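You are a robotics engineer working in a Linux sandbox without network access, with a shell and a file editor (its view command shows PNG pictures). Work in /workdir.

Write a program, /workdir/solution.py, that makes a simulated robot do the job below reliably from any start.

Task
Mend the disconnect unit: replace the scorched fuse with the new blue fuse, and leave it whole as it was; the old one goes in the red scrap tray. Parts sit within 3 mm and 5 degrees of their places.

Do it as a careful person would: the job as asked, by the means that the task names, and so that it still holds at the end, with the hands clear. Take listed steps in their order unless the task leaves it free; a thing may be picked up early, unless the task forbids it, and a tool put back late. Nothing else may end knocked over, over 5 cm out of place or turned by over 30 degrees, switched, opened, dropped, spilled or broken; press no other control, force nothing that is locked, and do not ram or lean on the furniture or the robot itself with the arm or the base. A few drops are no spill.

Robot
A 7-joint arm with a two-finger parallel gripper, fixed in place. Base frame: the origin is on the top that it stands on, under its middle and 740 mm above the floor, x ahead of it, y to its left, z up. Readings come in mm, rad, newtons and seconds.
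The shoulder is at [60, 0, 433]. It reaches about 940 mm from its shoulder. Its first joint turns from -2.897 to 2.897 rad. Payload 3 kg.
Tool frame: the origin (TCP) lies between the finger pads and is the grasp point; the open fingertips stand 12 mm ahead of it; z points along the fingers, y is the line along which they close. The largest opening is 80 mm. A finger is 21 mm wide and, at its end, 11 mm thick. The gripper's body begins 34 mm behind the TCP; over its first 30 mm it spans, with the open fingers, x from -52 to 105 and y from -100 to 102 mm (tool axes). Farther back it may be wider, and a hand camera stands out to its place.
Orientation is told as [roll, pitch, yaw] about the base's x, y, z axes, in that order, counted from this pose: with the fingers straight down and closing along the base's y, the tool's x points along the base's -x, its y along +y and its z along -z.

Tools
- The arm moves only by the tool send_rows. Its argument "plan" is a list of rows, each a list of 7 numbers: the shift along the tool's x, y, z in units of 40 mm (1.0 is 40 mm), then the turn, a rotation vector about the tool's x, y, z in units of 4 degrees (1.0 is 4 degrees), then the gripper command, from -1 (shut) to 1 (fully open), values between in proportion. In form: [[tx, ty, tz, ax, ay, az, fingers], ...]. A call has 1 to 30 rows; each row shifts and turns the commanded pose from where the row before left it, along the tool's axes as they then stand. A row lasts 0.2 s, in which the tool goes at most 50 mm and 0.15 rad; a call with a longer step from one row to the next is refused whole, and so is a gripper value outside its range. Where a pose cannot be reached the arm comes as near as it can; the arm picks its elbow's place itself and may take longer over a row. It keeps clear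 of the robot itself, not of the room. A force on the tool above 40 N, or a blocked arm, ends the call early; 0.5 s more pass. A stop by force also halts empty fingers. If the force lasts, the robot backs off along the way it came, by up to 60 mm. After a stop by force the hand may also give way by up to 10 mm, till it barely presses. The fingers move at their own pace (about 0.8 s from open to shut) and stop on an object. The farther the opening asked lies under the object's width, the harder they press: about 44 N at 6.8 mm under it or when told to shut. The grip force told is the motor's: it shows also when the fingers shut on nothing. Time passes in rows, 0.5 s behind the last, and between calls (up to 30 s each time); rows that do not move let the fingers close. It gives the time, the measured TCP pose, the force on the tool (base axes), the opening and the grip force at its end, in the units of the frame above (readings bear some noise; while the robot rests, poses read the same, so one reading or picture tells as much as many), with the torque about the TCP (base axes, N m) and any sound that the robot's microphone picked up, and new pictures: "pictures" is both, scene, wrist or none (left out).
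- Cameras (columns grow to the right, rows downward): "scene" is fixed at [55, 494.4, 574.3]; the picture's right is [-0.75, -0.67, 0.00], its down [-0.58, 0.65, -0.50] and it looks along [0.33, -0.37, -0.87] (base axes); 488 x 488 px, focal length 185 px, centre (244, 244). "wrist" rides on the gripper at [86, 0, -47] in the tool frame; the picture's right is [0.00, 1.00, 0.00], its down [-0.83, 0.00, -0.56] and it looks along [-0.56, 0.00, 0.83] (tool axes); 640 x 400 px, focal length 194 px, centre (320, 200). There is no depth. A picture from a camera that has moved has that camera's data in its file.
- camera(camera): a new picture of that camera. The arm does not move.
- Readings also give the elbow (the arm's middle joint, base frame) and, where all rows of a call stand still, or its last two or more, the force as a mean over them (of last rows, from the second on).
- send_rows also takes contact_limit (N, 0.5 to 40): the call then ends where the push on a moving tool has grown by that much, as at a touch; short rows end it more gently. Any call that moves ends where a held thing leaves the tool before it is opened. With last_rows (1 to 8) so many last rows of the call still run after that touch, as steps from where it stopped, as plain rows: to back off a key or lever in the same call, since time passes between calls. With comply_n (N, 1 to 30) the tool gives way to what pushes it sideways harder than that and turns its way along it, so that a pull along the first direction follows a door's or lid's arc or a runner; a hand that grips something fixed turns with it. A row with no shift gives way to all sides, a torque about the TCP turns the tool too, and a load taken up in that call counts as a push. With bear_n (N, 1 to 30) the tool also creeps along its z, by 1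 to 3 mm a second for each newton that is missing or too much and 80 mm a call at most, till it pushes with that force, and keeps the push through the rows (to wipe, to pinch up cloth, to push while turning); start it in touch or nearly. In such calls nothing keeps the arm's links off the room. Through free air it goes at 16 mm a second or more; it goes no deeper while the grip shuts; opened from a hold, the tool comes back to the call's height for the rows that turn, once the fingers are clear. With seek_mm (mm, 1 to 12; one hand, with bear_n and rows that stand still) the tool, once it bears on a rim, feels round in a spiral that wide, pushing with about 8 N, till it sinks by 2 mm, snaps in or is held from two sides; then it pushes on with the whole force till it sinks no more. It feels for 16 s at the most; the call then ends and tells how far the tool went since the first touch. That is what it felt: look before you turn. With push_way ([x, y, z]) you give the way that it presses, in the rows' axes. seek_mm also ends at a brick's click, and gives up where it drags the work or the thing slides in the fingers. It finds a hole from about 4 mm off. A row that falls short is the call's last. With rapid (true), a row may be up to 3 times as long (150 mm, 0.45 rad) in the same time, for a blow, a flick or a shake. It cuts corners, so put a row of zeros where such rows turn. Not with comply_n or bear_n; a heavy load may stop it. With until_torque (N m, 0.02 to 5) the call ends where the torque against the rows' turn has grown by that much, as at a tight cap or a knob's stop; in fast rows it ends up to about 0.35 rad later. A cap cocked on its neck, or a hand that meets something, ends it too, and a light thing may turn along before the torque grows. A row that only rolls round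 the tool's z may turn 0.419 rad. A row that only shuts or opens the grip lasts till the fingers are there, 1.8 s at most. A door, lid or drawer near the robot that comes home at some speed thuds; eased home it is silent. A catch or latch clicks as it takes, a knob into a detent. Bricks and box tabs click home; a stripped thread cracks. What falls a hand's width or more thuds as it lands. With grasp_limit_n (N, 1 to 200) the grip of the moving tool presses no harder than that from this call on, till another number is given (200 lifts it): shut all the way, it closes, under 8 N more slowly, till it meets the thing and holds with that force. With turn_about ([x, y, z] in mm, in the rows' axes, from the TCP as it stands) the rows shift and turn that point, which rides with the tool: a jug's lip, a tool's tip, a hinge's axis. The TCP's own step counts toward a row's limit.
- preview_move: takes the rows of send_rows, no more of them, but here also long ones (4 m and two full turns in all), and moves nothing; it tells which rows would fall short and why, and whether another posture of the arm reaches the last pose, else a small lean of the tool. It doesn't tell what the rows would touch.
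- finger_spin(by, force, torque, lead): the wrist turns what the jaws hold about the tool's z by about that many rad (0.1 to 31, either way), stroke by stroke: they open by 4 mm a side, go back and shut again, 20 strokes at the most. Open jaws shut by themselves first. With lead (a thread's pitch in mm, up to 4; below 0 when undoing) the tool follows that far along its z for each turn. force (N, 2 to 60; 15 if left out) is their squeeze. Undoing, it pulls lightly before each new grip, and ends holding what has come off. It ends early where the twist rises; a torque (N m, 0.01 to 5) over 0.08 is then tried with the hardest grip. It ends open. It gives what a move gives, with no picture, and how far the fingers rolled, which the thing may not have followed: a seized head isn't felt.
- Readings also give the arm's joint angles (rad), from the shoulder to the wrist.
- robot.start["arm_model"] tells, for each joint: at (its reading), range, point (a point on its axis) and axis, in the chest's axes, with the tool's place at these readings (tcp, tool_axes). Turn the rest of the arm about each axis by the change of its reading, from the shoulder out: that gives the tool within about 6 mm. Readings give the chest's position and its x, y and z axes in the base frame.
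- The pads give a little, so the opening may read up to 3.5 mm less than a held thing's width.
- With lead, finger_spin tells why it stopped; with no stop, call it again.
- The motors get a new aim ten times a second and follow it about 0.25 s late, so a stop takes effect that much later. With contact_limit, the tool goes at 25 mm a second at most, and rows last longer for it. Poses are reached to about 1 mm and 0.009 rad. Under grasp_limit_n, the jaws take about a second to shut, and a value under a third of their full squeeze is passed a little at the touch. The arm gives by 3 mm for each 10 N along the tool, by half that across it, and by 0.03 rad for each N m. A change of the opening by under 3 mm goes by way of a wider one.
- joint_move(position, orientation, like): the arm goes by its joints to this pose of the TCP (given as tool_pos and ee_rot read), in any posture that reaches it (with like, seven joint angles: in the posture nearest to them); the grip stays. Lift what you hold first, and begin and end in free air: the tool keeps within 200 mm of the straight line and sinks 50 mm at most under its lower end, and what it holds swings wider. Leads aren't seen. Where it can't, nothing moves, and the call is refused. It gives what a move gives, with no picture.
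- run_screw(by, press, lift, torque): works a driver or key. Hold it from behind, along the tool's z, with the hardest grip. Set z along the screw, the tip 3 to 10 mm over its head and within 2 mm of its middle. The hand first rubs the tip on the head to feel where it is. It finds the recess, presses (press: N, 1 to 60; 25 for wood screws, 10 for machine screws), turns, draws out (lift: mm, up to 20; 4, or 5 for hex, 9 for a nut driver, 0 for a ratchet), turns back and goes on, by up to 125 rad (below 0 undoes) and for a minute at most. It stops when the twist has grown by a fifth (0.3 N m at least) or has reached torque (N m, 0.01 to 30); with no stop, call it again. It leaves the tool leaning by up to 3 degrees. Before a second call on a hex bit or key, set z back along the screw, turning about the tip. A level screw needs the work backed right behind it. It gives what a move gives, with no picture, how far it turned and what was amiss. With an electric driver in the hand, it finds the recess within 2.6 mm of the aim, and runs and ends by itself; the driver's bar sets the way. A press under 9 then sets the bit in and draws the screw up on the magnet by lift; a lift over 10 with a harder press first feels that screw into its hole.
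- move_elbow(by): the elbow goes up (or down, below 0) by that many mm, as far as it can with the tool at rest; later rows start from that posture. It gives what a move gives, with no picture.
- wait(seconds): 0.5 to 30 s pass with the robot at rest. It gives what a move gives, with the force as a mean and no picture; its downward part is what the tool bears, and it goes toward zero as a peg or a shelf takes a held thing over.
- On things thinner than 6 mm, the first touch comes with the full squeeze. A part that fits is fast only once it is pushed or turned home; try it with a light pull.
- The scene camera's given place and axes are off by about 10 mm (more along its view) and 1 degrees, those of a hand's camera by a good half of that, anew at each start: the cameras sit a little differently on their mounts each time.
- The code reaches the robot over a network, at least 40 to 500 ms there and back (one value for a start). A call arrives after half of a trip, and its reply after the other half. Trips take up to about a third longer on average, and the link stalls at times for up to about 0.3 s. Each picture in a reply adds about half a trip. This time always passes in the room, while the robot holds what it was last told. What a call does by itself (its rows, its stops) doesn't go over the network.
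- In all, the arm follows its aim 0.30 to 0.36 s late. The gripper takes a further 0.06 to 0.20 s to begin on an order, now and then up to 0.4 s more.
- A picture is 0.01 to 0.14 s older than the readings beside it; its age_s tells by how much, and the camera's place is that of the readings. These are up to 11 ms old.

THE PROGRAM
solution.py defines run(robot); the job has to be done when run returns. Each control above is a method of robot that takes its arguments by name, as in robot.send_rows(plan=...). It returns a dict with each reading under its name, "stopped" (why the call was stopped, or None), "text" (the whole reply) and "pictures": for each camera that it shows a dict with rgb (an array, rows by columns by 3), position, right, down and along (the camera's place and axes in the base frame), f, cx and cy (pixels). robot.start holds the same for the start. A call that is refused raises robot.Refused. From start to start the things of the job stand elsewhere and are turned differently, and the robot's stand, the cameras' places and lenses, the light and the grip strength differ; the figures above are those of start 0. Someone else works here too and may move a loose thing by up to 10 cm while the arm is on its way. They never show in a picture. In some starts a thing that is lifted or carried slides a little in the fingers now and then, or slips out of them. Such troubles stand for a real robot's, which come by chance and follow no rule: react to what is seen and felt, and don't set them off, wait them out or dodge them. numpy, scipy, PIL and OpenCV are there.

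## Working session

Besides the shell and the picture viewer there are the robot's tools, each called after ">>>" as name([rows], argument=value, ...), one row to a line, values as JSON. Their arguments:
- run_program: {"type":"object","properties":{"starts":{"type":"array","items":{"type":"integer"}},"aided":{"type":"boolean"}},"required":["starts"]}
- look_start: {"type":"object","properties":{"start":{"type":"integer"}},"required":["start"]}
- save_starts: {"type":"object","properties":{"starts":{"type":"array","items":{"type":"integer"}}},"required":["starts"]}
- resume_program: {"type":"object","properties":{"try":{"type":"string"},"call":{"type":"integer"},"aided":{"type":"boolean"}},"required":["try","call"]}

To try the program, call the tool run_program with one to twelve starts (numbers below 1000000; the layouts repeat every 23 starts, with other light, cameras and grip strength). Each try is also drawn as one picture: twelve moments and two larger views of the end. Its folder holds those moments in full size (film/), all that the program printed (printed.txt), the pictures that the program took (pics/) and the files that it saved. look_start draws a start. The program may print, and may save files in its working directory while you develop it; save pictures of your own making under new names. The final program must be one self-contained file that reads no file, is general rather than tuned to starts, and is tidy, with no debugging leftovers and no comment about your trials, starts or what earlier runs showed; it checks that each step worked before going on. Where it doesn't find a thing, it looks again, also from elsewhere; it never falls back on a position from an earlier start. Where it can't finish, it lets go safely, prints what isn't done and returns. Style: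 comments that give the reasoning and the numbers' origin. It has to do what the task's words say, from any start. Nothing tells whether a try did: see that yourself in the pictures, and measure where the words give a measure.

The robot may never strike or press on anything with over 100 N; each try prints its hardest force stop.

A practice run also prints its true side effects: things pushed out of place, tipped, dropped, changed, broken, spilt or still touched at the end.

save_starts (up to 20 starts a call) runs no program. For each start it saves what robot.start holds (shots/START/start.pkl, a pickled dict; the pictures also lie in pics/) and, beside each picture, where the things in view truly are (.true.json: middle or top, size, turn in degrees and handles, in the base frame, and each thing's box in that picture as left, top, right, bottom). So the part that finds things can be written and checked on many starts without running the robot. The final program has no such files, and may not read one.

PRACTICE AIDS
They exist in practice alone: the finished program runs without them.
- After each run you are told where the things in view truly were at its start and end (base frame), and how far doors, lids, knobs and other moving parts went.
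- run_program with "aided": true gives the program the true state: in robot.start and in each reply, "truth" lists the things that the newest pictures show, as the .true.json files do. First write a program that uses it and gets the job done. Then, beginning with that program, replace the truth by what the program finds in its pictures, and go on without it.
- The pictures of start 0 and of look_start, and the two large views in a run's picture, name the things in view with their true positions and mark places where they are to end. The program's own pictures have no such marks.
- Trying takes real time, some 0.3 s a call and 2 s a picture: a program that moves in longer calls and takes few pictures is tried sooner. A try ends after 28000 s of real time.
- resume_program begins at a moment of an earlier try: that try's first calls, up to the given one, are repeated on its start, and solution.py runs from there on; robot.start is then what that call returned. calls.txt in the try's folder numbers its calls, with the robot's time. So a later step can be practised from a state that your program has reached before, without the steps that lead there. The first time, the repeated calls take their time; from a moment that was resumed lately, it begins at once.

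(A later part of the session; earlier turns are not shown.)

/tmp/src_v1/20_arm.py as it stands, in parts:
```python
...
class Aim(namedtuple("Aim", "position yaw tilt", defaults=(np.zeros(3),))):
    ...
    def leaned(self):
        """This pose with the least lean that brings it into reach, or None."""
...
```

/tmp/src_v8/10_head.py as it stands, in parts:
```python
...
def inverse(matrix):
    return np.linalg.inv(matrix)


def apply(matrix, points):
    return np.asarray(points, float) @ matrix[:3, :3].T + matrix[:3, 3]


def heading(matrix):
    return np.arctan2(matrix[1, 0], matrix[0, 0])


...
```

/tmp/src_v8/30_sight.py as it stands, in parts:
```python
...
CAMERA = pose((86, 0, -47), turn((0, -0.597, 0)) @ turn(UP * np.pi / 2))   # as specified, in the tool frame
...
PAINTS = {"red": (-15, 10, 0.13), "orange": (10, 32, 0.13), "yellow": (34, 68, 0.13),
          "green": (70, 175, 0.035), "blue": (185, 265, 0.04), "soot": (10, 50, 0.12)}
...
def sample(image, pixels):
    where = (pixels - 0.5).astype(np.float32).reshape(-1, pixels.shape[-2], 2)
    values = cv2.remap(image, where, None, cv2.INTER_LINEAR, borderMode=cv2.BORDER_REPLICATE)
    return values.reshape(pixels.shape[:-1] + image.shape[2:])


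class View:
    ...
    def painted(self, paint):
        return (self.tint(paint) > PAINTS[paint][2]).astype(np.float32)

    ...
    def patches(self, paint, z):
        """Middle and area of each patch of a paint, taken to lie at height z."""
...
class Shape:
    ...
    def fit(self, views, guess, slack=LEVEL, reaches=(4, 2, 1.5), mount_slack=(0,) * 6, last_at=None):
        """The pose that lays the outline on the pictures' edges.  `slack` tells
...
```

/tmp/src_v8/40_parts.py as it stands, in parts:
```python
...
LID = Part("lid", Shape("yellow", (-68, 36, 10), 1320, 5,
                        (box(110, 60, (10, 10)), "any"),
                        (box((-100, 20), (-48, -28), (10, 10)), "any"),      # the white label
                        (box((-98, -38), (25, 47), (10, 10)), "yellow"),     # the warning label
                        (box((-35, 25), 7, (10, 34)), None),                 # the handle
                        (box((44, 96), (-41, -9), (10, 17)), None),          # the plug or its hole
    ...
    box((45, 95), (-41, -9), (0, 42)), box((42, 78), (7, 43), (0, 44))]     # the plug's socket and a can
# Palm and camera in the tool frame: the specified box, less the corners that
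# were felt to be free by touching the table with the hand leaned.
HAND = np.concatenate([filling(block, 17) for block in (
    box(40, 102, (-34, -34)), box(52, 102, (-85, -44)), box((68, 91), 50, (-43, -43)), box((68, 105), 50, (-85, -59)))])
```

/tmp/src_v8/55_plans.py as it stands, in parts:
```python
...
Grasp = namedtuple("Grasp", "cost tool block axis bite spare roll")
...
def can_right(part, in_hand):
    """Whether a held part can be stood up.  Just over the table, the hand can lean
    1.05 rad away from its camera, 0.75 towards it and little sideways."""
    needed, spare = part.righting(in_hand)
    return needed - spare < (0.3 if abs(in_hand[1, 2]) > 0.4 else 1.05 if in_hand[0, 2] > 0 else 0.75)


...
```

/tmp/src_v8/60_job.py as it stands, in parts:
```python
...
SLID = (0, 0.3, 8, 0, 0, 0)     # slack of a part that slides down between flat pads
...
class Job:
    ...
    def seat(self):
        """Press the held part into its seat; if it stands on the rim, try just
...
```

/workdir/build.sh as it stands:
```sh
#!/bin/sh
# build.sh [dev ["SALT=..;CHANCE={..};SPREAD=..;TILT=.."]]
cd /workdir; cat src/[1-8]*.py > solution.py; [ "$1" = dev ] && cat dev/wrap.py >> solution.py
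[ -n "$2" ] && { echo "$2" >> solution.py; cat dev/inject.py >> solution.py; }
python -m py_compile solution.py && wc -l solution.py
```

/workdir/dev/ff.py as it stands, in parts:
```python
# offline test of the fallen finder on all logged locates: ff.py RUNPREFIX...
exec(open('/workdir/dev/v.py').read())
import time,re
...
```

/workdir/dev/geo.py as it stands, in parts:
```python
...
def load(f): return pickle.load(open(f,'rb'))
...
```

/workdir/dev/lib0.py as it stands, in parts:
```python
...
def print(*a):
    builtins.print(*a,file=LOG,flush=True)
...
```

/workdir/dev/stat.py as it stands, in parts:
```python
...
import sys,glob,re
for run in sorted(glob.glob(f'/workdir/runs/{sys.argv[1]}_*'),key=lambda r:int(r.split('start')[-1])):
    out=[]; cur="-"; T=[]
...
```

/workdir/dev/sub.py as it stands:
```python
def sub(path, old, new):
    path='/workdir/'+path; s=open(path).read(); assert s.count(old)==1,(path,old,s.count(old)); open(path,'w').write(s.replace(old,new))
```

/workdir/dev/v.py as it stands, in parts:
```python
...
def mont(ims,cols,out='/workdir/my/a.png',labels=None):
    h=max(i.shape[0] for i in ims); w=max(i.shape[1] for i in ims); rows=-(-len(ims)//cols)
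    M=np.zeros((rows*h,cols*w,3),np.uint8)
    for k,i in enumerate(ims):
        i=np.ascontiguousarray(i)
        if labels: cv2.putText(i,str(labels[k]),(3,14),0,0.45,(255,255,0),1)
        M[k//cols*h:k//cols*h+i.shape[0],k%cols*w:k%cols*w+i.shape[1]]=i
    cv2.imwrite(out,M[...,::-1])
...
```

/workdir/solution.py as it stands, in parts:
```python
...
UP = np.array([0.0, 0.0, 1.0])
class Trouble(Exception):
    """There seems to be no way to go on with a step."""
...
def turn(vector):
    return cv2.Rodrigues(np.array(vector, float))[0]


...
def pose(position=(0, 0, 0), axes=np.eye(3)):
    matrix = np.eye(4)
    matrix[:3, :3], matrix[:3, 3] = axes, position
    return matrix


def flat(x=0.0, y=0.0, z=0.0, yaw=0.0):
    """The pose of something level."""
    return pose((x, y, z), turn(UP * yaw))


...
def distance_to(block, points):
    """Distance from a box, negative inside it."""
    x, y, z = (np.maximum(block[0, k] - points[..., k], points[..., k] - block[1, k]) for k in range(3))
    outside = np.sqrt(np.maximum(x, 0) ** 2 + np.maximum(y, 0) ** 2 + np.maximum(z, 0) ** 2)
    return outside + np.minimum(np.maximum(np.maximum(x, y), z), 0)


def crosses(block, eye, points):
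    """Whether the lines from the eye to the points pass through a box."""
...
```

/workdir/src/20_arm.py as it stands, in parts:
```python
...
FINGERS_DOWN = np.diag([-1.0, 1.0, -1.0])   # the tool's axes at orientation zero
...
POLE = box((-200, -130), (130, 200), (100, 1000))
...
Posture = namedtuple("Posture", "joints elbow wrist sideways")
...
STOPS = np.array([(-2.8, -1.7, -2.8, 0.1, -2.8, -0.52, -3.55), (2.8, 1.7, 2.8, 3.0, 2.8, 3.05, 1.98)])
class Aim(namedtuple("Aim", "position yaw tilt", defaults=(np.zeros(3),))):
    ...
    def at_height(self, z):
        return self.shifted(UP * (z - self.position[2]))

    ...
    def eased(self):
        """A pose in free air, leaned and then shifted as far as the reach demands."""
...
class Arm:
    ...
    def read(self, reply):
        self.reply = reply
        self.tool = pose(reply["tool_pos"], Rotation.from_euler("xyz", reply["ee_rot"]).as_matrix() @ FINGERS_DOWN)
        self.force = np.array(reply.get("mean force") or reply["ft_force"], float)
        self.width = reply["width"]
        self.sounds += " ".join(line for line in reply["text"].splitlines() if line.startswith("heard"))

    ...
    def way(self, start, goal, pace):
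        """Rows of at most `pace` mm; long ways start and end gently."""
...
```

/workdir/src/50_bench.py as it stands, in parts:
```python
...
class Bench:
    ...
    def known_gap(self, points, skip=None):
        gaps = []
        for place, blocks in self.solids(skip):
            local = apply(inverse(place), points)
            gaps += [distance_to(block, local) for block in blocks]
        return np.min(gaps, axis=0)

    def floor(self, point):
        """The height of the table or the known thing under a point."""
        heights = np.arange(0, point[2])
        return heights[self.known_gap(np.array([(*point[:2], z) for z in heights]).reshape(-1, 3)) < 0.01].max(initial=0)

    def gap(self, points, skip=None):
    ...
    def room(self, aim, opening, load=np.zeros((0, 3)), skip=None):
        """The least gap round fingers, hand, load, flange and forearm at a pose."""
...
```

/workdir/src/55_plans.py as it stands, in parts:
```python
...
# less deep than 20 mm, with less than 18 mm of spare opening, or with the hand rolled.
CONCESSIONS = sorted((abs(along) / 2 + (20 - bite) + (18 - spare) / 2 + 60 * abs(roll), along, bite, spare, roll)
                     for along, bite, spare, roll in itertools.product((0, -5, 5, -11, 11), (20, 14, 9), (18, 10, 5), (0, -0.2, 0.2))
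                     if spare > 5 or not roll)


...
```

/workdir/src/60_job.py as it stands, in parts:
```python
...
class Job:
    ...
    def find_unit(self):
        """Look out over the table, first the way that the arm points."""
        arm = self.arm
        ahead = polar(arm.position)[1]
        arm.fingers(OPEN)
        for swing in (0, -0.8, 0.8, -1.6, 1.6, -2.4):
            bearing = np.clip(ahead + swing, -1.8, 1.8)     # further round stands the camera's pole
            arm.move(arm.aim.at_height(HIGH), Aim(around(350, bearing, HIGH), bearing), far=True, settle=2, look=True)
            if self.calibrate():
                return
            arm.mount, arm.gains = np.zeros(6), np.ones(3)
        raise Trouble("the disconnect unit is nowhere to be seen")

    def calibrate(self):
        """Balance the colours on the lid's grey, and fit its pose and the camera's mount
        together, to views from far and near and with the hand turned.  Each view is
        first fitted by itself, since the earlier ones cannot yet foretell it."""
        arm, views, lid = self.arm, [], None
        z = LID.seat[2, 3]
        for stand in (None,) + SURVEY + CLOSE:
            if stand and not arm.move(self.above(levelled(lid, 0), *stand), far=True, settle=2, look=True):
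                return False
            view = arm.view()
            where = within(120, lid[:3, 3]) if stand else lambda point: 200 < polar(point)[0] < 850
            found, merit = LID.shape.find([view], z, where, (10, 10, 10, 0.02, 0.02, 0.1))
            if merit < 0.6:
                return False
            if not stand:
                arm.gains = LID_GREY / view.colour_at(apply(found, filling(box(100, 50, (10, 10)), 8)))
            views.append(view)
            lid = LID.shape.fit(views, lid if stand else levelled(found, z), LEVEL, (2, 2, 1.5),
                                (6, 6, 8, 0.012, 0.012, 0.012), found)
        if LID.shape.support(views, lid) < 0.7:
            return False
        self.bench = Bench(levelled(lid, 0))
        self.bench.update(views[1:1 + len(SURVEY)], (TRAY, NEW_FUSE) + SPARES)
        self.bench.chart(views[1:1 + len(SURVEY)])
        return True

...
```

View /workdir/my/a.png

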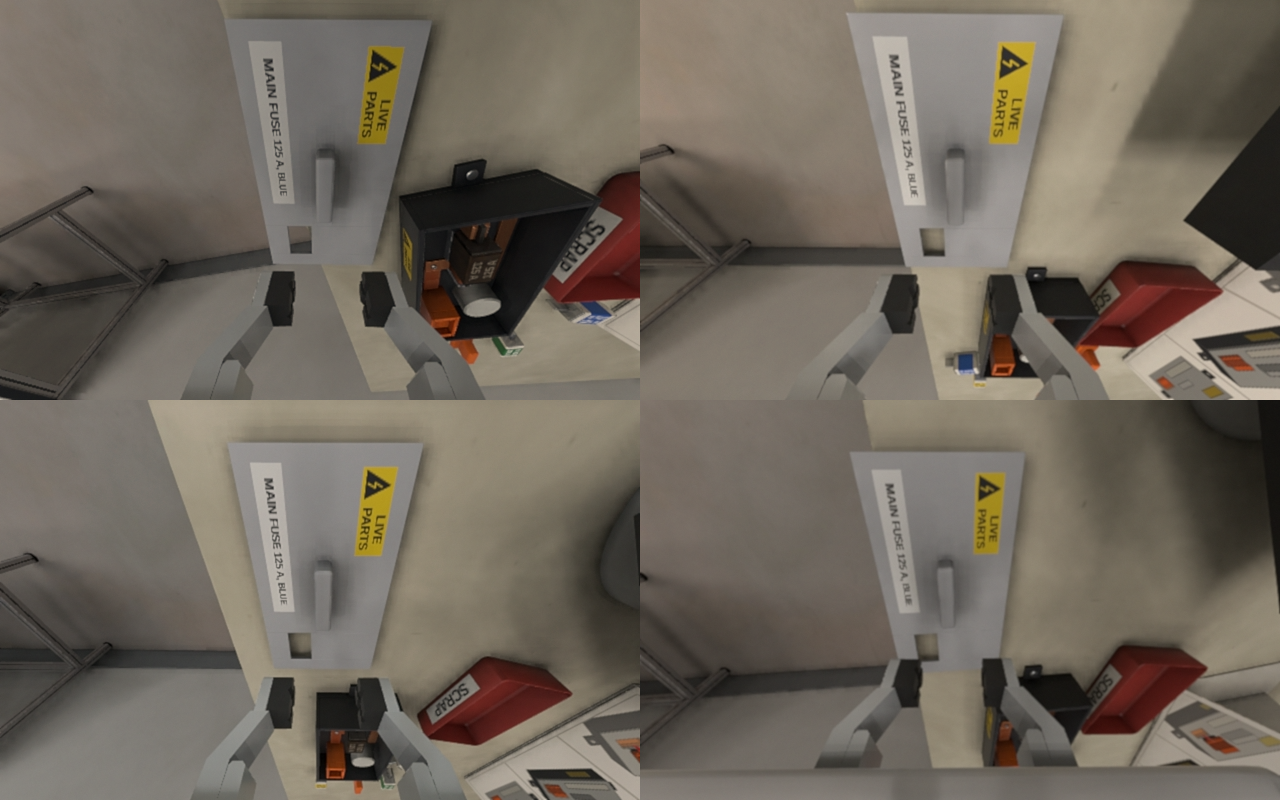

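```bash
cd /workdir; cp -r src /tmp/src_v9; ./build.sh; python3 -m pyflakes solution.py 2>&1 | head; awk 'length>120{print FILENAME":"FNR": "$0}' src/*.py; awk 'length>110' solution.py | wc -l
```

```text
1549 solution.py
python3.13: No module named pyflakes
src/20_arm.py:93:         return Posture(np.array([bearing, joint2, 0, slope - joint2, 0, joint6, joint7]), elbow, wrist, abs(fingers @ across))
src/20_arm.py:98:         return bool(arm) and ((STOPS[0] < arm.joints) & (arm.joints < STOPS[1])).all() and distance_to(POLE, arm.wrist) > 140
src/30_sight.py:130:         self.owner, self.paints, self.points, self.middles, self.tangents, self.face_a, self.face_b = map(np.array, zip(*rims))
src/30_sight.py:149:             if paint in PAINTS and not any(crosses(other, eye, block.mean(0)) for other, bare in self.parts if not bare):
src/30_sight.py:253:             guesses = [best[0] @ pose(step * np.eye(3)[axis]) for axis in np.flatnonzero(slack[:3]) for step in (3, -3, 8, -8)]
src/30_sight.py:286:             slivers = sorted((-area, *middle) for view in views for middle, area in view.patches("blue", 12) if 30 < area < 600)
src/30_sight.py:305:                     stiffness, pull = stiffness + across, pull + (seen - (weights * points).sum(1) / weights.sum(1)) @ across
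src/30_sight.py:309:             scores = sum((pixels * (2 * sample(view.painted(self.paint), view.pixels(points + shifts[:, None])) - 1)).sum(1)
src/50_bench.py:85:             wide = ndimage.binary_opening(ndimage.binary_closing(strange, np.ones((5, 5))) & (v > 100), np.ones((15, 15)))
src/50_bench.py:94:             ndimage.distance_transform_edt(mask) * self.CELL for mask in (bare | beyond, ~strange | beyond, ~self.leaflet))
src/50_bench.py:97:         return ndimage.map_coordinates(chart, np.moveaxis(spots - self.CORNER, -1, 0) / self.CELL, order=1, mode="nearest")
src/50_bench.py:117:         return heights[self.known_gap(np.array([(*point[:2], z) for z in heights]).reshape(-1, 3)) < 0.01].max(initial=0)
src/55_plans.py:10:                      for along, bite, spare, roll in itertools.product((0, -5, 5, -11, 11), (20, 14, 9), (18, 10, 5), (0, -0.2, 0.2))
src/55_plans.py:27:                 yield Grasp(cost + extra, tool @ pose((along, 0, bite - 12 - height / 2)), block, axis, bite, spare, roll)
src/55_plans.py:86:     leans = [max(needed - left, 0) for left in (0, spare / 2, spare) if can_right(part, in_hand) and needed - left < 1.2]
src/55_plans.py:116:     tilts = [np.zeros(3)] + [turn(UP * way) @ (lean, 0, 0) for lean in (0.15, 0.3) for way in np.arange(0, 6.2, np.pi / 4)]
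src/60_job.py:53:             if all(self.room(aim) > 10 for aim in self.arm.way(now.at_height(z).eased(), goal.at_height(z).eased(), 30)):
src/60_job.py:198:         places = [shape.fit([view], view.tool @ self.in_hand @ flat(z=-slid), SLID, (6, 3, 2)) for slid in (0, 4, 8, 12)]
43
```

```bash
cd /workdir; python3 - <<'E'
exec(open('dev/sub.py').read())
sub('src/20_arm.py','''        return Posture(np.array([bearing, joint2, 0, slope - joint2, 0, joint6, joint7]), elbow, wrist, abs(fingers @ across))
''','''        joints = np.array([bearing, joint2, 0, slope - joint2, 0, joint6, joint7])
        return Posture(joints, elbow, wrist, abs(fingers @ across))
''')
sub('src/20_arm.py','''        return bool(arm) and ((STOPS[0] < arm.joints) & (arm.joints < STOPS[1])).all() and distance_to(POLE, arm.wrist) > 140
''','''        return (bool(arm) and ((STOPS[0] < arm.joints) & (arm.joints < STOPS[1])).all()
                and distance_to(POLE, arm.wrist) > 140)
''')
sub('src/30_sight.py','''        self.owner, self.paints, self.points, self.middles, self.tangents, self.face_a, self.face_b = map(np.array, zip(*rims))
''','''        (self.owner, self.paints, self.points, self.middles,
         self.tangents, self.face_a, self.face_b) = map(np.array, zip(*rims))
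''')
sub('src/30_sight.py','''            if paint in PAINTS and not any(crosses(other, eye, block.mean(0)) for other, bare in self.parts if not bare):
''','''            covered = any(crosses(other, eye, block.mean(0)) for other, colour in self.parts if not colour)
            if paint in PAINTS and not covered:
''')
sub('src/30_sight.py','''            guesses = [best[0] @ pose(step * np.eye(3)[axis]) for axis in np.flatnonzero(slack[:3]) for step in (3, -3, 8, -8)]
''','''            guesses = [best[0] @ pose(step * np.eye(3)[axis])
                       for axis in np.flatnonzero(slack[:3]) for step in (3, -3, 8, -8)]
''')
sub('src/30_sight.py','''            slivers = sorted((-area, *middle) for view in views for middle, area in view.patches("blue", 12) if 30 < area < 600)
''','''            slivers = sorted((-area, *middle) for view in views
                             for middle, area in view.patches("blue", 12) if 30 < area < 600)
''')
sub('src/30_sight.py','''                    stiffness, pull = stiffness + across, pull + (seen - (weights * points).sum(1) / weights.sum(1)) @ across
''','''                    stiffness += across
                    pull += (seen - (weights * points).sum(1) / weights.sum(1)) @ across
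''')
sub('src/30_sight.py','''            scores = sum((pixels * (2 * sample(view.painted(self.paint), view.pixels(points + shifts[:, None])) - 1)).sum(1)
                         for view, (points, pixels) in zip(views, covers))
''','''            scores = 0
            for view, (points, pixels) in zip(views, covers):
                met = sample(view.painted(self.paint), view.pixels(points + shifts[:, None]))
                scores += (pixels * (2 * met - 1)).sum(1)
''')
sub('src/50_bench.py','''            wide = ndimage.binary_opening(ndimage.binary_closing(strange, np.ones((5, 5))) & (v > 100), np.ones((15, 15)))
''','''            behind = ndimage.binary_closing(strange, np.ones((5, 5))) & (v > 100)
            wide = ndimage.binary_opening(behind, np.ones((15, 15)))
''')
sub('src/50_bench.py','''            ndimage.distance_transform_edt(mask) * self.CELL for mask in (bare | beyond, ~strange | beyond, ~self.leaflet))
''','''            ndimage.distance_transform_edt(mask) * self.CELL
            for mask in (bare | beyond, ~strange | beyond, ~self.leaflet))
''')
sub('src/50_bench.py','''        return ndimage.map_coordinates(chart, np.moveaxis(spots - self.CORNER, -1, 0) / self.CELL, order=1, mode="nearest")
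''','''        cells = np.moveaxis(spots - self.CORNER, -1, 0) / self.CELL
        return ndimage.map_coordinates(chart, cells, order=1, mode="nearest")
''')
sub('src/50_bench.py','''        heights = np.arange(0, point[2])
        return heights[self.known_gap(np.array([(*point[:2], z) for z in heights]).reshape(-1, 3)) < 0.01].max(initial=0)
''','''        plumb = np.r_[point[:2], 0] + np.outer(np.arange(0, point[2]), UP)
        return plumb[self.known_gap(plumb) < 0.01, 2].max(initial=0)
''')
sub('src/55_plans.py','''CONCESSIONS = sorted((abs(along) / 2 + (20 - bite) + (18 - spare) / 2 + 60 * abs(roll), along, bite, spare, roll)
                     for along, bite, spare, roll in itertools.product((0, -5, 5, -11, 11), (20, 14, 9), (18, 10, 5), (0, -0.2, 0.2))
                     if spare > 5 or not roll)
''','''CONCESSIONS = sorted((abs(along) / 2 + (20 - bite) + (18 - spare) / 2 + 60 * abs(roll), along, bite, spare, roll)
                     for along in (0, -5, 5, -11, 11) for bite in (20, 14, 9)
                     for spare in (18, 10, 5) for roll in (0, -0.2, 0.2) if spare > 5 or not roll)
''')
sub('src/55_plans.py','''                yield Grasp(cost + extra, tool @ pose((along, 0, bite - 12 - height / 2)), block, axis, bite, spare, roll)
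''','''                shifted = tool @ pose((along, 0, bite - 12 - height / 2))
                yield Grasp(cost + extra, shifted, block, axis, bite, spare, roll)
''')
sub('src/55_plans.py','''    leans = [max(needed - left, 0) for left in (0, spare / 2, spare) if can_right(part, in_hand) and needed - left < 1.2]
''','''    leans = [max(needed - left, 0) for left in (0, spare / 2, spare)
             if can_right(part, in_hand) and needed - left < 1.2]
''')
sub('src/55_plans.py','''    tilts = [np.zeros(3)] + [turn(UP * way) @ (lean, 0, 0) for lean in (0.15, 0.3) for way in np.arange(0, 6.2, np.pi / 4)]
''','''    tilts = [np.zeros(3)] + [turn(UP * k * np.pi / 4) @ (lean, 0, 0) for lean in (0.15, 0.3) for k in range(8)]
''')
sub('src/60_job.py','''            if all(self.room(aim) > 10 for aim in self.arm.way(now.at_height(z).eased(), goal.at_height(z).eased(), 30)):
''','''            across = self.arm.way(now.at_height(z).eased(), goal.at_height(z).eased(), 30)
            if all(self.room(aim) > 10 for aim in across):
''')
sub('src/60_job.py','''        places = [shape.fit([view], view.tool @ self.in_hand @ flat(z=-slid), SLID, (6, 3, 2)) for slid in (0, 4, 8, 12)]
''','''        places = [shape.fit([view], view.tool @ self.in_hand @ flat(z=-slid), SLID, (6, 3, 2))
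                  for slid in (0, 4, 8, 12)]
''')
sub('src/60_job.py','''            arm.mount, arm.gains = np.zeros(6), np.ones(3)
        raise Trouble("the disconnect''','''        raise Trouble("the disconnect''')
sub('src/60_job.py','''        arm, views, lid = self.arm, [], None
        z = LID.seat[2, 3]
''','''        arm, views, lid, z = self.arm, [], None, LID.seat[2, 3]
        arm.mount, arm.gains = np.zeros(6), np.ones(3)
''')
sub('src/40_parts.py','''# Palm and camera in the tool frame: the specified box, less the corners that
# were felt to be free by touching the table with the hand leaned.
''','''# Palm and camera in the tool frame: the specified box, less its bevelled
# corners and the notch between the two, as gauged against a flat top.
''')
E
./build.sh; awk 'length>120' solution.py | wc -l
python3 - <<'E'
import ast,re
src=open('/workdir/solution.py').read(); t=ast.parse(src)
names=[n.name for n in ast.walk(t) if isinstance(n,(ast.FunctionDef,ast.ClassDef))]+[x.id for n in t.body if isinstance(n,ast.Assign) for tt in n.targets for x in ast.walk(tt) if isinstance(x,ast.Name)]
print([n for n in names if len(re.findall(r'\b'+n+r'\b',src))<2])
for f in ast.walk(t):
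    if isinstance(f,ast.FunctionDef):
        st={x.id for x in ast.walk(f) if isinstance(x,ast.Name) and isinstance(x.ctx,ast.Store)}|{a.arg for a in f.args.args}
        ld={x.id for x in ast.walk(f) if isinstance(x,ast.Name) and isinstance(x.ctx,ast.Load)}
        u=st-ld-{'_','self','cls'}
        if u: print(f.name,u)
print(re.findall(r'.*\b(?:start|trial|run|earlier|tried|truth|open\()\b.*',src))
E
```

```text
1564 solution.py
0
[]
['        self.opening = min(robot.start["width"], OPEN)', '        self.read(robot.start)', '        q = robot.start["joint angles"]', '    def way(self, start, goal, pace):', '        """Rows of at most `pace` mm; long ways start and end gently."""', '        (r0, b0), (r1, b1) = polar(start.position), polar(goal.position)', '        length = np.linalg.norm((max(r0, r1) * (b1 - b0), r1 - r0, goal.position[2] - start.position[2]))', '        spin = np.hypot(goal.yaw - start.yaw, np.linalg.norm(goal.tilt - start.tilt))', '        return [start.towards(goal, share) for share in np.cumsum(steps) / steps.sum()]', '        for start, goal in zip((self.aim,) + goals, goals):', '            for aim in self.way(start, goal, pace):', '                swing += abs(aim.yaw - start.yaw) + abs(polar(aim.position)[1] - polar(start.position)[1])', '                aims, start = aims + [aim], aim', '        the next of several parallel edges, so it is also tried from a little aside."""', '        upright is the likelier; all four long sides are tried, since a fuse\'s are nearly alike."""', '        shunned.  With the hand leaned, the wrist may have run into its stops, and is unwound."""', '        start = self.arm.aim', '        self.move(start.back(35).eased(), pace=8)', '        self.move(start.back(LOOK).eased(), pace=25, settle=2, look=True)', '        first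 fitted by itself, since the earlier ones cannot yet foretell it."""', 'def run(robot):']
```

```bash
cd /workdir; cp -r src /tmp/src_v10; ./build.sh; md5sum solution.py; cp solution.py /tmp/solution_v10.py
```

```text
1564 solution.py
398ab9bf2e00054cb22dce5e605b6eea  solution.py
```

>>> run_program(starts=[100,101,102,103,104,105,106,107,108,109,110,111])

```text
start 100: the program ran to its end; ended at 333 s after 143 calls; force stops 0; side effects: none; picture: runs/045_start100/film.png
truly, at the start (base frame, mm): blue fuse middle [481.0, 389.0, 15.0], turned -53.0 degrees; grey lid middle [502.0, 177.0, 61.0], turned 45.0 degrees; orange service plug middle [569.0, 208.0, 63.0], turned 45.0 degrees; red scrap tray top [332.0, 297.0, 4.0], turned 34.0 degrees; red scrap tray middle [332.0, 297.0, 18.0], turned 34.0 degrees; leaflet middle [304.0, 562.0, 133.0], turned 37.0 degrees; green fuse middle [594.0, 424.0, 15.0], turned 45.0 degrees
truly, at the end (base frame, mm): grey lid middle [502.0, 177.0, 61.0], turned 45.0 degrees; orange service plug middle [569.0, 208.0, 63.0], turned 45.0 degrees; scorched fuse middle [332.0, 298.0, 19.0], turned 34.0 degrees; red scrap tray top [332.0, 297.0, 4.0], turned 34.0 degrees; yellow fuse middle [707.0, 311.0, 15.0], turned 45.0 degrees; green fuse middle [594.0, 424.0, 15.0], turned 45.0 degrees; red scrap tray middle [332.0, 297.0, 18.0], turned 34.0 degrees

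start 101: the program ran to its end; ended at 320 s after 113 calls; force stops 0; side effects: none; picture: runs/045_start101/film.png
truly, at the start (base frame, mm): blue fuse middle [334.0, 585.0, 15.0], turned 73.0 degrees; grey lid middle [230.0, 480.0, 61.0], turned 90.0 degrees; orange service plug middle [255.0, 550.0, 63.0], turned 90.0 degrees; red scrap tray top [61.0, 430.0, 4.0], turned 87.0 degrees; leaflet middle [-118.0, 591.0, 133.0], turned 92.0 degrees; red scrap tray middle [61.0, 430.0, 18.0], turned 87.0 degrees; green fuse middle [120.0, 720.0, 15.0], turned 90.0 degrees; yellow fuse middle [280.0, 720.0, 15.0], turned 90.0 degrees
truly, at the end (base frame, mm): grey lid middle [230.0, 480.0, 61.0], turned 90.0 degrees; orange service plug middle [255.0, 550.0, 63.0], turned 90.0 degrees; scorched fuse middle [50.0, 431.0, 19.0], turned 85.0 degrees; red scrap tray top [61.0, 430.0, 4.0], turned 87.0 degrees; yellow fuse middle [280.0, 720.0, 15.0], turned 90.0 degrees; green fuse middle [120.0, 720.0, 15.0], turned 90.0 degrees; red scrap tray middle [61.0, 430.0, 18.0], turned 87.0 degrees; leaflet middle [-118.0, 591.0, 133.0], turned 92.0 degrees

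start 102: the program ran to its end; ended at 327 s after 114 calls; force stops 0; side effects: none; picture: runs/045_start102/film.png
truly, at the start (base frame, mm): blue fuse middle [261.0, 636.0, 15.0], turned -167.0 degrees; grey lid middle [180.0, 480.0, 61.0], turned 90.0 degrees; orange service plug middle [205.0, 550.0, 63.0], turned 90.0 degrees; red scrap tray top [41.0, 416.0, 4.0], turned 84.0 degrees; red scrap tray middle [41.0, 416.0, 18.0], turned 84.0 degrees; yellow fuse middle [230.0, 720.0, 15.0], turned 90.0 degrees
truly, at the end (base frame, mm): grey lid middle [180.0, 480.0, 61.0], turned 90.0 degrees; orange service plug middle [205.0, 550.0, 63.0], turned 90.0 degrees; scorched fuse middle [40.0, 415.0, 19.0], turned 84.0 degrees; red scrap tray top [41.0, 416.0, 4.0], turned 84.0 degrees; yellow fuse middle [230.0, 720.0, 15.0], turned 90.0 degrees; green fuse middle [70.0, 720.0, 15.0], turned 90.0 degrees; red scrap tray middle [41.0, 416.0, 18.0], turned 84.0 degrees; leaflet middle [-157.0, 438.0, 133.0], turned 92.0 degrees

start 103: the program ran to its end; ended at 433 s after 157 calls; force stops 0; side effects: none; picture: runs/045_start103/film.png
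truly, at the start (base frame, mm): blue fuse middle [447.0, 230.0, 15.0], turned 169.0 degrees; grey lid middle [467.0, 71.0, 61.0], turned 45.0 degrees; orange service plug middle [534.0, 102.0, 63.0], turned 45.0 degrees; red scrap tray top [269.0, 117.0, 4.0], turned 29.0 degrees; leaflet middle [210.0, 441.0, 133.0], turned 37.0 degrees; red scrap tray middle [269.0, 117.0, 18.0], turned 29.0 degrees; green fuse middle [559.0, 318.0, 15.0], turned 45.0 degrees
truly, at the end (base frame, mm): grey lid middle [467.0, 71.0, 61.0], turned 45.0 degrees; orange service plug middle [534.0, 102.0, 63.0], turned 45.0 degrees; scorched fuse middle [279.0, 123.0, 19.0], turned -151.0 degrees; red scrap tray top [269.0, 117.0, 4.0], turned 29.0 degrees; yellow fuse middle [672.0, 205.0, 15.0], turned 45.0 degrees; green fuse middle [559.0, 318.0, 15.0], turned 45.0 degrees; red scrap tray middle [269.0, 117.0, 18.0], turned 29.0 degrees
The lid slipped out of the fingers; trying again.

start 104: the program ran to its end; ended at 337 s after 112 calls; force stops 0; side effects: none; picture: runs/045_start104/film.png
truly, at the start (base frame, mm): blue fuse middle [448.0, 408.0, 15.0], turned -97.0 degrees; grey lid middle [431.0, 247.0, 61.0], turned 45.0 degrees; orange service plug middle [499.0, 279.0, 63.0], turned 45.0 degrees; red scrap tray top [274.0, 298.0, 4.0], turned 36.0 degrees; red scrap tray middle [274.0, 298.0, 18.0], turned 36.0 degrees; green fuse middle [523.0, 495.0, 15.0], turned 45.0 degrees; leaflet middle [247.0, 600.0, 133.0], turned 57.0 degrees; yellow fuse middle [636.0, 382.0, 15.0], turned 45.0 degrees
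truly, at the end (base frame, mm): grey lid middle [431.0, 247.0, 61.0], turned 45.0 degrees; orange service plug middle [499.0, 279.0, 63.0], turned 45.0 degrees; scorched fuse middle [275.0, 298.0, 19.0], turned 37.0 degrees; red scrap tray top [274.0, 298.0, 4.0], turned 36.0 degrees; yellow fuse middle [636.0, 382.0, 15.0], turned 45.0 degrees; green fuse middle [523.0, 495.0, 15.0], turned 45.0 degrees; red scrap tray middle [274.0, 298.0, 18.0], turned 36.0 degrees; leaflet middle [247.0, 600.0, 133.0], turned 57.0 degrees
The service plug slipped out of the fingers; trying again.

start 105: the program ran to its end; ended at 351 s after 141 calls; force stops 0; side effects: none; picture: runs/045_start105/film.png
truly, at the start (base frame, mm): blue fuse middle [599.0, 42.0, 15.0], turned -83.0 degrees; grey lid middle [537.0, 141.0, 61.0], turned 45.0 degrees; orange service plug middle [605.0, 173.0, 63.0], turned 45.0 degrees; red scrap tray top [392.0, 234.0, 4.0], turned 66.0 degrees; red scrap tray middle [392.0, 234.0, 18.0], turned 66.0 degrees
truly, at the end (base frame, mm): grey lid middle [537.0, 141.0, 61.0], turned 45.0 degrees; orange service plug middle [605.0, 173.0, 63.0], turned 45.0 degrees; scorched fuse middle [393.0, 234.0, 19.0], turned 67.0 degrees; red scrap tray top [392.0, 234.0, 4.0], turned 66.0 degrees; yellow fuse middle [743.0, 276.0, 15.0], turned 45.0 degrees; green fuse middle [629.0, 389.0, 15.0], turned 45.0 degrees; red scrap tray middle [392.0, 234.0, 18.0], turned 66.0 degrees; leaflet middle [343.0, 460.0, 133.0], turned 46.0 degrees

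start 106: the program ran to its end; ended at 350 s after 121 calls; force stops 0; side effects: none; picture: runs/045_start106/film.png
truly, at the start (base frame, mm): blue fuse middle [707.0, 354.0, 15.0], turned 76.0 degrees; grey lid middle [537.0, 141.0, 61.0], turned 45.0 degrees; orange service plug middle [605.0, 173.0, 63.0], turned 45.0 degrees; red scrap tray top [415.0, 233.0, 4.0], turned 42.0 degrees; red scrap tray middle [415.0, 233.0, 18.0], turned 42.0 degrees
truly, at the end (base frame, mm): grey lid middle [537.0, 141.0, 61.0], turned 45.0 degrees; orange service plug middle [605.0, 173.0, 63.0], turned 45.0 degrees; scorched fuse middle [414.0, 230.0, 19.0], turned 41.0 degrees; red scrap tray top [415.0, 233.0, 4.0], turned 42.0 degrees; yellow fuse middle [743.0, 276.0, 15.0], turned 45.0 degrees; red scrap tray middle [415.0, 233.0, 18.0], turned 42.0 degrees; green fuse middle [629.0, 389.0, 15.0], turned 45.0 degrees; leaflet middle [358.0, 490.0, 133.0], turned 59.0 degrees

start 107: the program ran to its end; ended at 300 s after 109 calls; force stops 0; side effects: none; picture: runs/045_start107/film.png
truly, at the start (base frame, mm): blue fuse middle [603.0, 172.0, 15.0], turned 42.0 degrees; grey lid middle [467.0, 141.0, 61.0], turned 45.0 degrees; orange service plug middle [534.0, 173.0, 63.0], turned 45.0 degrees; red scrap tray top [288.0, 212.0, 4.0], turned 26.0 degrees; red scrap tray middle [288.0, 212.0, 18.0], turned 26.0 degrees; yellow fuse middle [672.0, 276.0, 15.0], turned 45.0 degrees
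truly, at the end (base frame, mm): grey lid middle [467.0, 141.0, 61.0], turned 45.0 degrees; orange service plug middle [534.0, 173.0, 63.0], turned 45.0 degrees; scorched fuse middle [287.0, 211.0, 19.0], turned 25.0 degrees; red scrap tray top [288.0, 212.0, 4.0], turned 26.0 degrees; yellow fuse middle [672.0, 276.0, 15.0], turned 45.0 degrees; green fuse middle [559.0, 389.0, 15.0], turned 45.0 degrees; red scrap tray middle [288.0, 212.0, 18.0], turned 26.0 degrees; leaflet middle [237.0, 447.0, 133.0], turned 43.0 degrees

start 108: the program ran to its end; ended at 365 s after 148 calls; force stops 0; side effects: none; picture: runs/045_start108/film.png
truly, at the start (base frame, mm): blue fuse middle [293.0, 632.0, 15.0], turned -141.0 degrees; grey lid middle [330.0, 430.0, 61.0], turned 90.0 degrees; orange service plug middle [355.0, 500.0, 63.0], turned 90.0 degrees; red scrap tray top [156.0, 428.0, 4.0], turned 84.0 degrees; leaflet middle [-24.0, 466.0, 133.0], turned 88.0 degrees; red scrap tray middle [156.0, 428.0, 18.0], turned 84.0 degrees
truly, at the end (base frame, mm): grey lid middle [330.0, 430.0, 61.0], turned 90.0 degrees; orange service plug middle [355.0, 500.0, 63.0], turned 90.0 degrees; scorched fuse middle [156.0, 428.0, 19.0], turned 84.0 degrees; red scrap tray top [156.0, 428.0, 4.0], turned 84.0 degrees; yellow fuse middle [380.0, 670.0, 15.0], turned 90.0 degrees; red scrap tray middle [156.0, 428.0, 18.0], turned 84.0 degrees; green fuse middle [220.0, 670.0, 15.0], turned 90.0 degrees; leaflet middle [-24.0, 466.0, 133.0], turned 88.0 degrees

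start 109: the program ran to its end; ended at 441 s after 131 calls; force stops 0; side effects: none; picture: runs/045_start109/film.png
truly, at the start (base frame, mm): blue fuse middle [616.0, -157.0, 15.0], turned -1.0 degrees; grey lid middle [380.0, -180.0, 61.0], turned 0.0 degrees; orange service plug middle [450.0, -205.0, 63.0], turned 0.0 degrees; red scrap tray top [265.0, -28.0, 4.0], turned 0.0 degrees; yellow fuse middle [620.0, -230.0, 15.0], turned 0.0 degrees; red scrap tray middle [265.0, -28.0, 18.0], turned 0.0 degrees; green fuse middle [620.0, -70.0, 15.0], turned 0.0 degrees; leaflet middle [442.0, 159.0, 133.0], turned 0.0 degrees
truly, at the end (base frame, mm): grey lid middle [380.0, -180.0, 61.0], turned 0.0 degrees; orange service plug middle [450.0, -205.0, 63.0], turned 0.0 degrees; scorched fuse middle [265.0, -30.0, 19.0], turned 1.0 degrees; red scrap tray top [265.0, -28.0, 4.0], turned 0.0 degrees; yellow fuse middle [620.0, -230.0, 15.0], turned 0.0 degrees; green fuse middle [620.0, -70.0, 15.0], turned 0.0 degrees; red scrap tray middle [265.0, -28.0, 18.0], turned 0.0 degrees; leaflet middle [442.0, 159.0, 133.0], turned 0.0 degrees
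The blue fuse slipped out of the fingers; trying again.

start 110: the program ran to its end; ended at 466 s after 168 calls; force stops 0; side effects: none; picture: runs/045_start110/film.png
truly, at the start (base frame, mm): blue fuse middle [332.0, 727.0, 15.0], turned 147.0 degrees; grey lid middle [330.0, 380.0, 61.0], turned 90.0 degrees; orange service plug middle [355.0, 450.0, 63.0], turned 90.0 degrees; red scrap tray top [162.0, 349.0, 4.0], turned 94.0 degrees
truly, at the end (base frame, mm): grey lid middle [330.0, 380.0, 61.0], turned 90.0 degrees; orange service plug middle [355.0, 450.0, 63.0], turned 90.0 degrees; scorched fuse middle [162.0, 349.0, 19.0], turned 94.0 degrees; red scrap tray top [162.0, 349.0, 4.0], turned 94.0 degrees; yellow fuse middle [380.0, 620.0, 15.0], turned 90.0 degrees; green fuse middle [220.0, 620.0, 15.0], turned 90.0 degrees; red scrap tray middle [162.0, 349.0, 18.0], turned 94.0 degrees; leaflet middle [-33.0, 460.0, 133.0], turned 86.0 degrees
The lid slipped out of the fingers; trying again.

start 111: the program ran to its end; ended at 305 s after 115 calls; force stops 0; side effects: none; picture: runs/045_start111/film.png
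truly, at the start (base frame, mm): blue fuse middle [620.0, 471.0, 15.0], turned -169.0 degrees; grey lid middle [396.0, 212.0, 61.0], turned 45.0 degrees; orange service plug middle [463.0, 244.0, 63.0], turned 45.0 degrees; red scrap tray top [270.0, 294.0, 4.0], turned 42.0 degrees; yellow fuse middle [601.0, 346.0, 15.0], turned 45.0 degrees; red scrap tray middle [270.0, 294.0, 18.0], turned 42.0 degrees; green fuse middle [488.0, 460.0, 15.0], turned 45.0 degrees
truly, at the end (base frame, mm): grey lid middle [396.0, 212.0, 61.0], turned 45.0 degrees; orange service plug middle [463.0, 244.0, 63.0], turned 45.0 degrees; scorched fuse middle [269.0, 292.0, 19.0], turned 42.0 degrees; red scrap tray top [270.0, 294.0, 4.0], turned 42.0 degrees; yellow fuse middle [601.0, 346.0, 15.0], turned 45.0 degrees; red scrap tray middle [270.0, 294.0, 18.0], turned 42.0 degrees; green fuse middle [488.0, 460.0, 15.0], turned 45.0 degrees; leaflet middle [183.0, 527.0, 133.0], turned 47.0 degrees
```

```bash
cd /workdir; ls runs/045_start100 runs/045_start100/pics | head -70; cat runs/045_start100/pics/$(ls runs/045_start100/pics | grep wrist.*json | tail -1); tail -3 runs/045_start100/calls.txt; cat runs/045_start103/printed.txt
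```

```text
runs/045_start100:
calls.txt
film
film.png
pics
printed.txt
solution.py

runs/045_start100/pics:
000_scene.json
000_scene.png
000_wrist.json
000_wrist.png
004_wrist.json
004_wrist.png
010_wrist.json
010_wrist.png
011_wrist.json
011_wrist.png
014_wrist.json
014_wrist.png
017_wrist.json
017_wrist.png
020_wrist.json
020_wrist.png
024_wrist.json
024_wrist.png
032_wrist.json
032_wrist.png
042_wrist.json
042_wrist.png
051_wrist.json
051_wrist.png
065_wrist.json
065_wrist.png
078_wrist.json
078_wrist.png
079_wrist.json
079_wrist.png
088_wrist.json
088_wrist.png
094_wrist.json
094_wrist.png
095_wrist.json
095_wrist.png
096_wrist.json
096_wrist.png
098_wrist.json
098_wrist.png
099_wrist.json
099_wrist.png
104_wrist.json
104_wrist.png
111_wrist.json
111_wrist.png
122_wrist.json
122_wrist.png
128_wrist.json
128_wrist.png
129_wrist.json
129_wrist.png
134_wrist.json
134_wrist.png
141_wrist.json
141_wrist.png
156_wrist.json
156_wrist.png
157_wrist.json
157_wrist.png
158_wrist.json
{"position": [505.0, 144.9, 220.0], "right": [-0.708, 0.7062, -0.0013], "down": [0.5764, 0.579, 0.5767], "along": [0.408, 0.4076, -0.8169], "f": 193.8, "cx": 320.0, "cy": 200.0, "age_s": 0.026}141 329.0 s send_rows
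142 331.1 s send_rows
143 332.6 s send_rows
The lid slipped out of the fingers; trying again.
```

View /workdir/runs/045_start109/film.png

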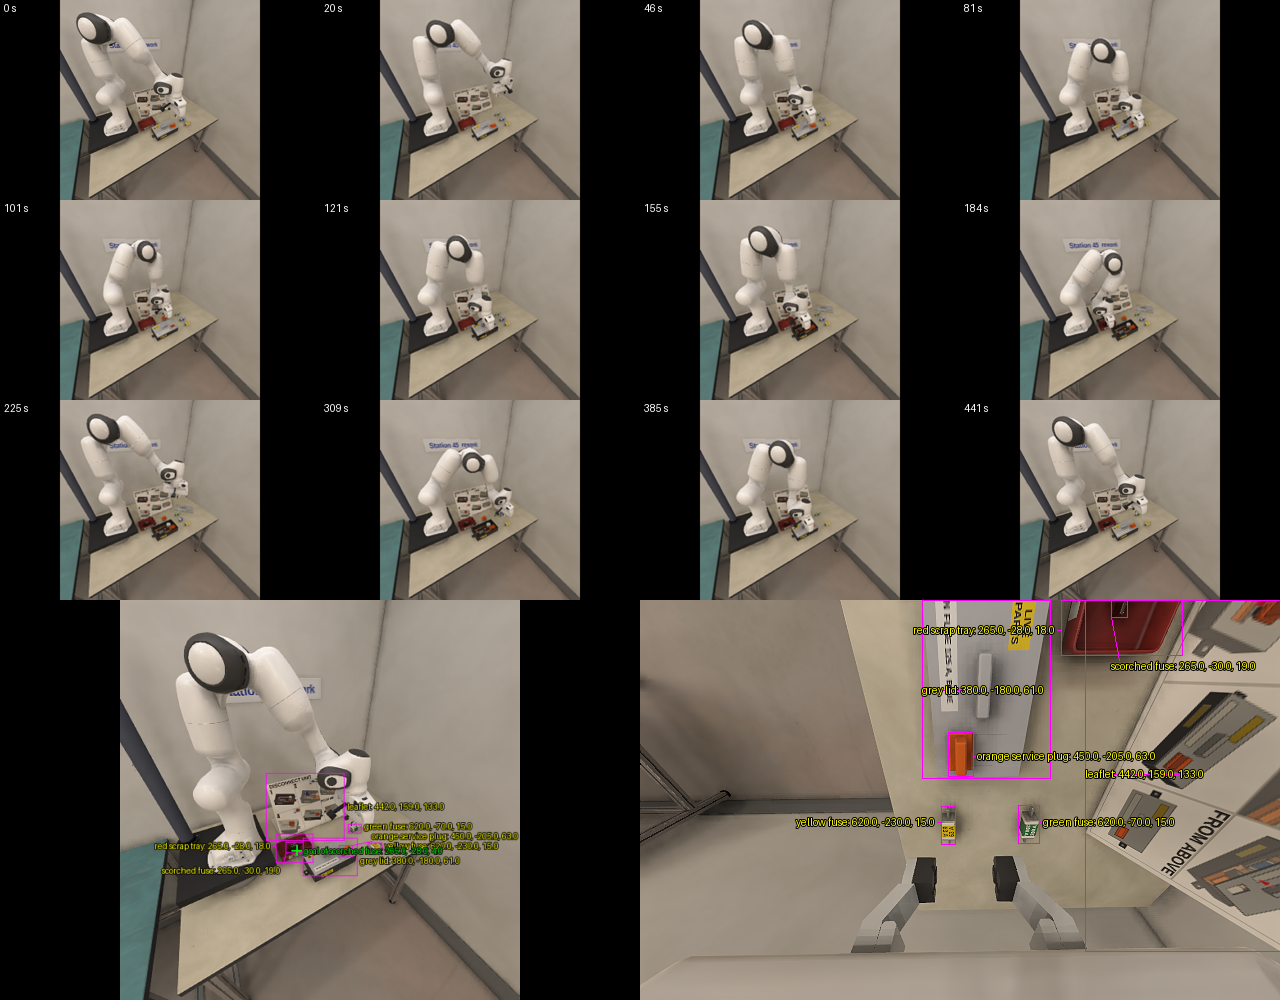

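```bash
cd /workdir; cat > dev/seated.py <<'E'
# montage of the picture taken after the blue fuse was let go: seated.py RUN
exec(open('/workdir/dev/v.py').read())
import json
from PIL import Image
ims=[];lab=[]
for run in sorted(glob.glob(f'/workdir/runs/{sys.argv[1]}_*'),key=lambda r:int(r.split('start')[-1])):
    fs=sorted(glob.glob(run+'/pics/*_wrist.json')); T=[]
    for f in fs:
        j=json.load(open(f)); T.append(pose(j['position'],np.c_[j['right'],j['down'],j['along']])@inverse(CAMERA))
    unit=T[-1]@pose(axes=FINGERS_DOWN); seat=apply(flat(*unit[:2,3],0,heading(unit)),(-110,25,0)); seat2=apply(flat(*unit[:2,3],0,heading(unit)),(110,-25,0))
    k=[k for k,t in enumerate(T) if min(np.linalg.norm(t[:2,3]-s[:2]) for s in (seat,seat2))<24 and 118<t[2,3]<146]
    im=np.array(Image.open(fs[k[-1]].replace('.json','.png')).convert('RGB'))[80:280,215:425] if k else np.zeros((200,210,3),np.uint8)
    ims.append(cv2.resize(im,None,fx=1.5,fy=1.5,interpolation=cv2.INTER_CUBIC)); lab.append(run.split('_')[-1])
mont(ims,4,labels=lab)
E
python3 dev/seated.py 045
```

```text
(no output)
```

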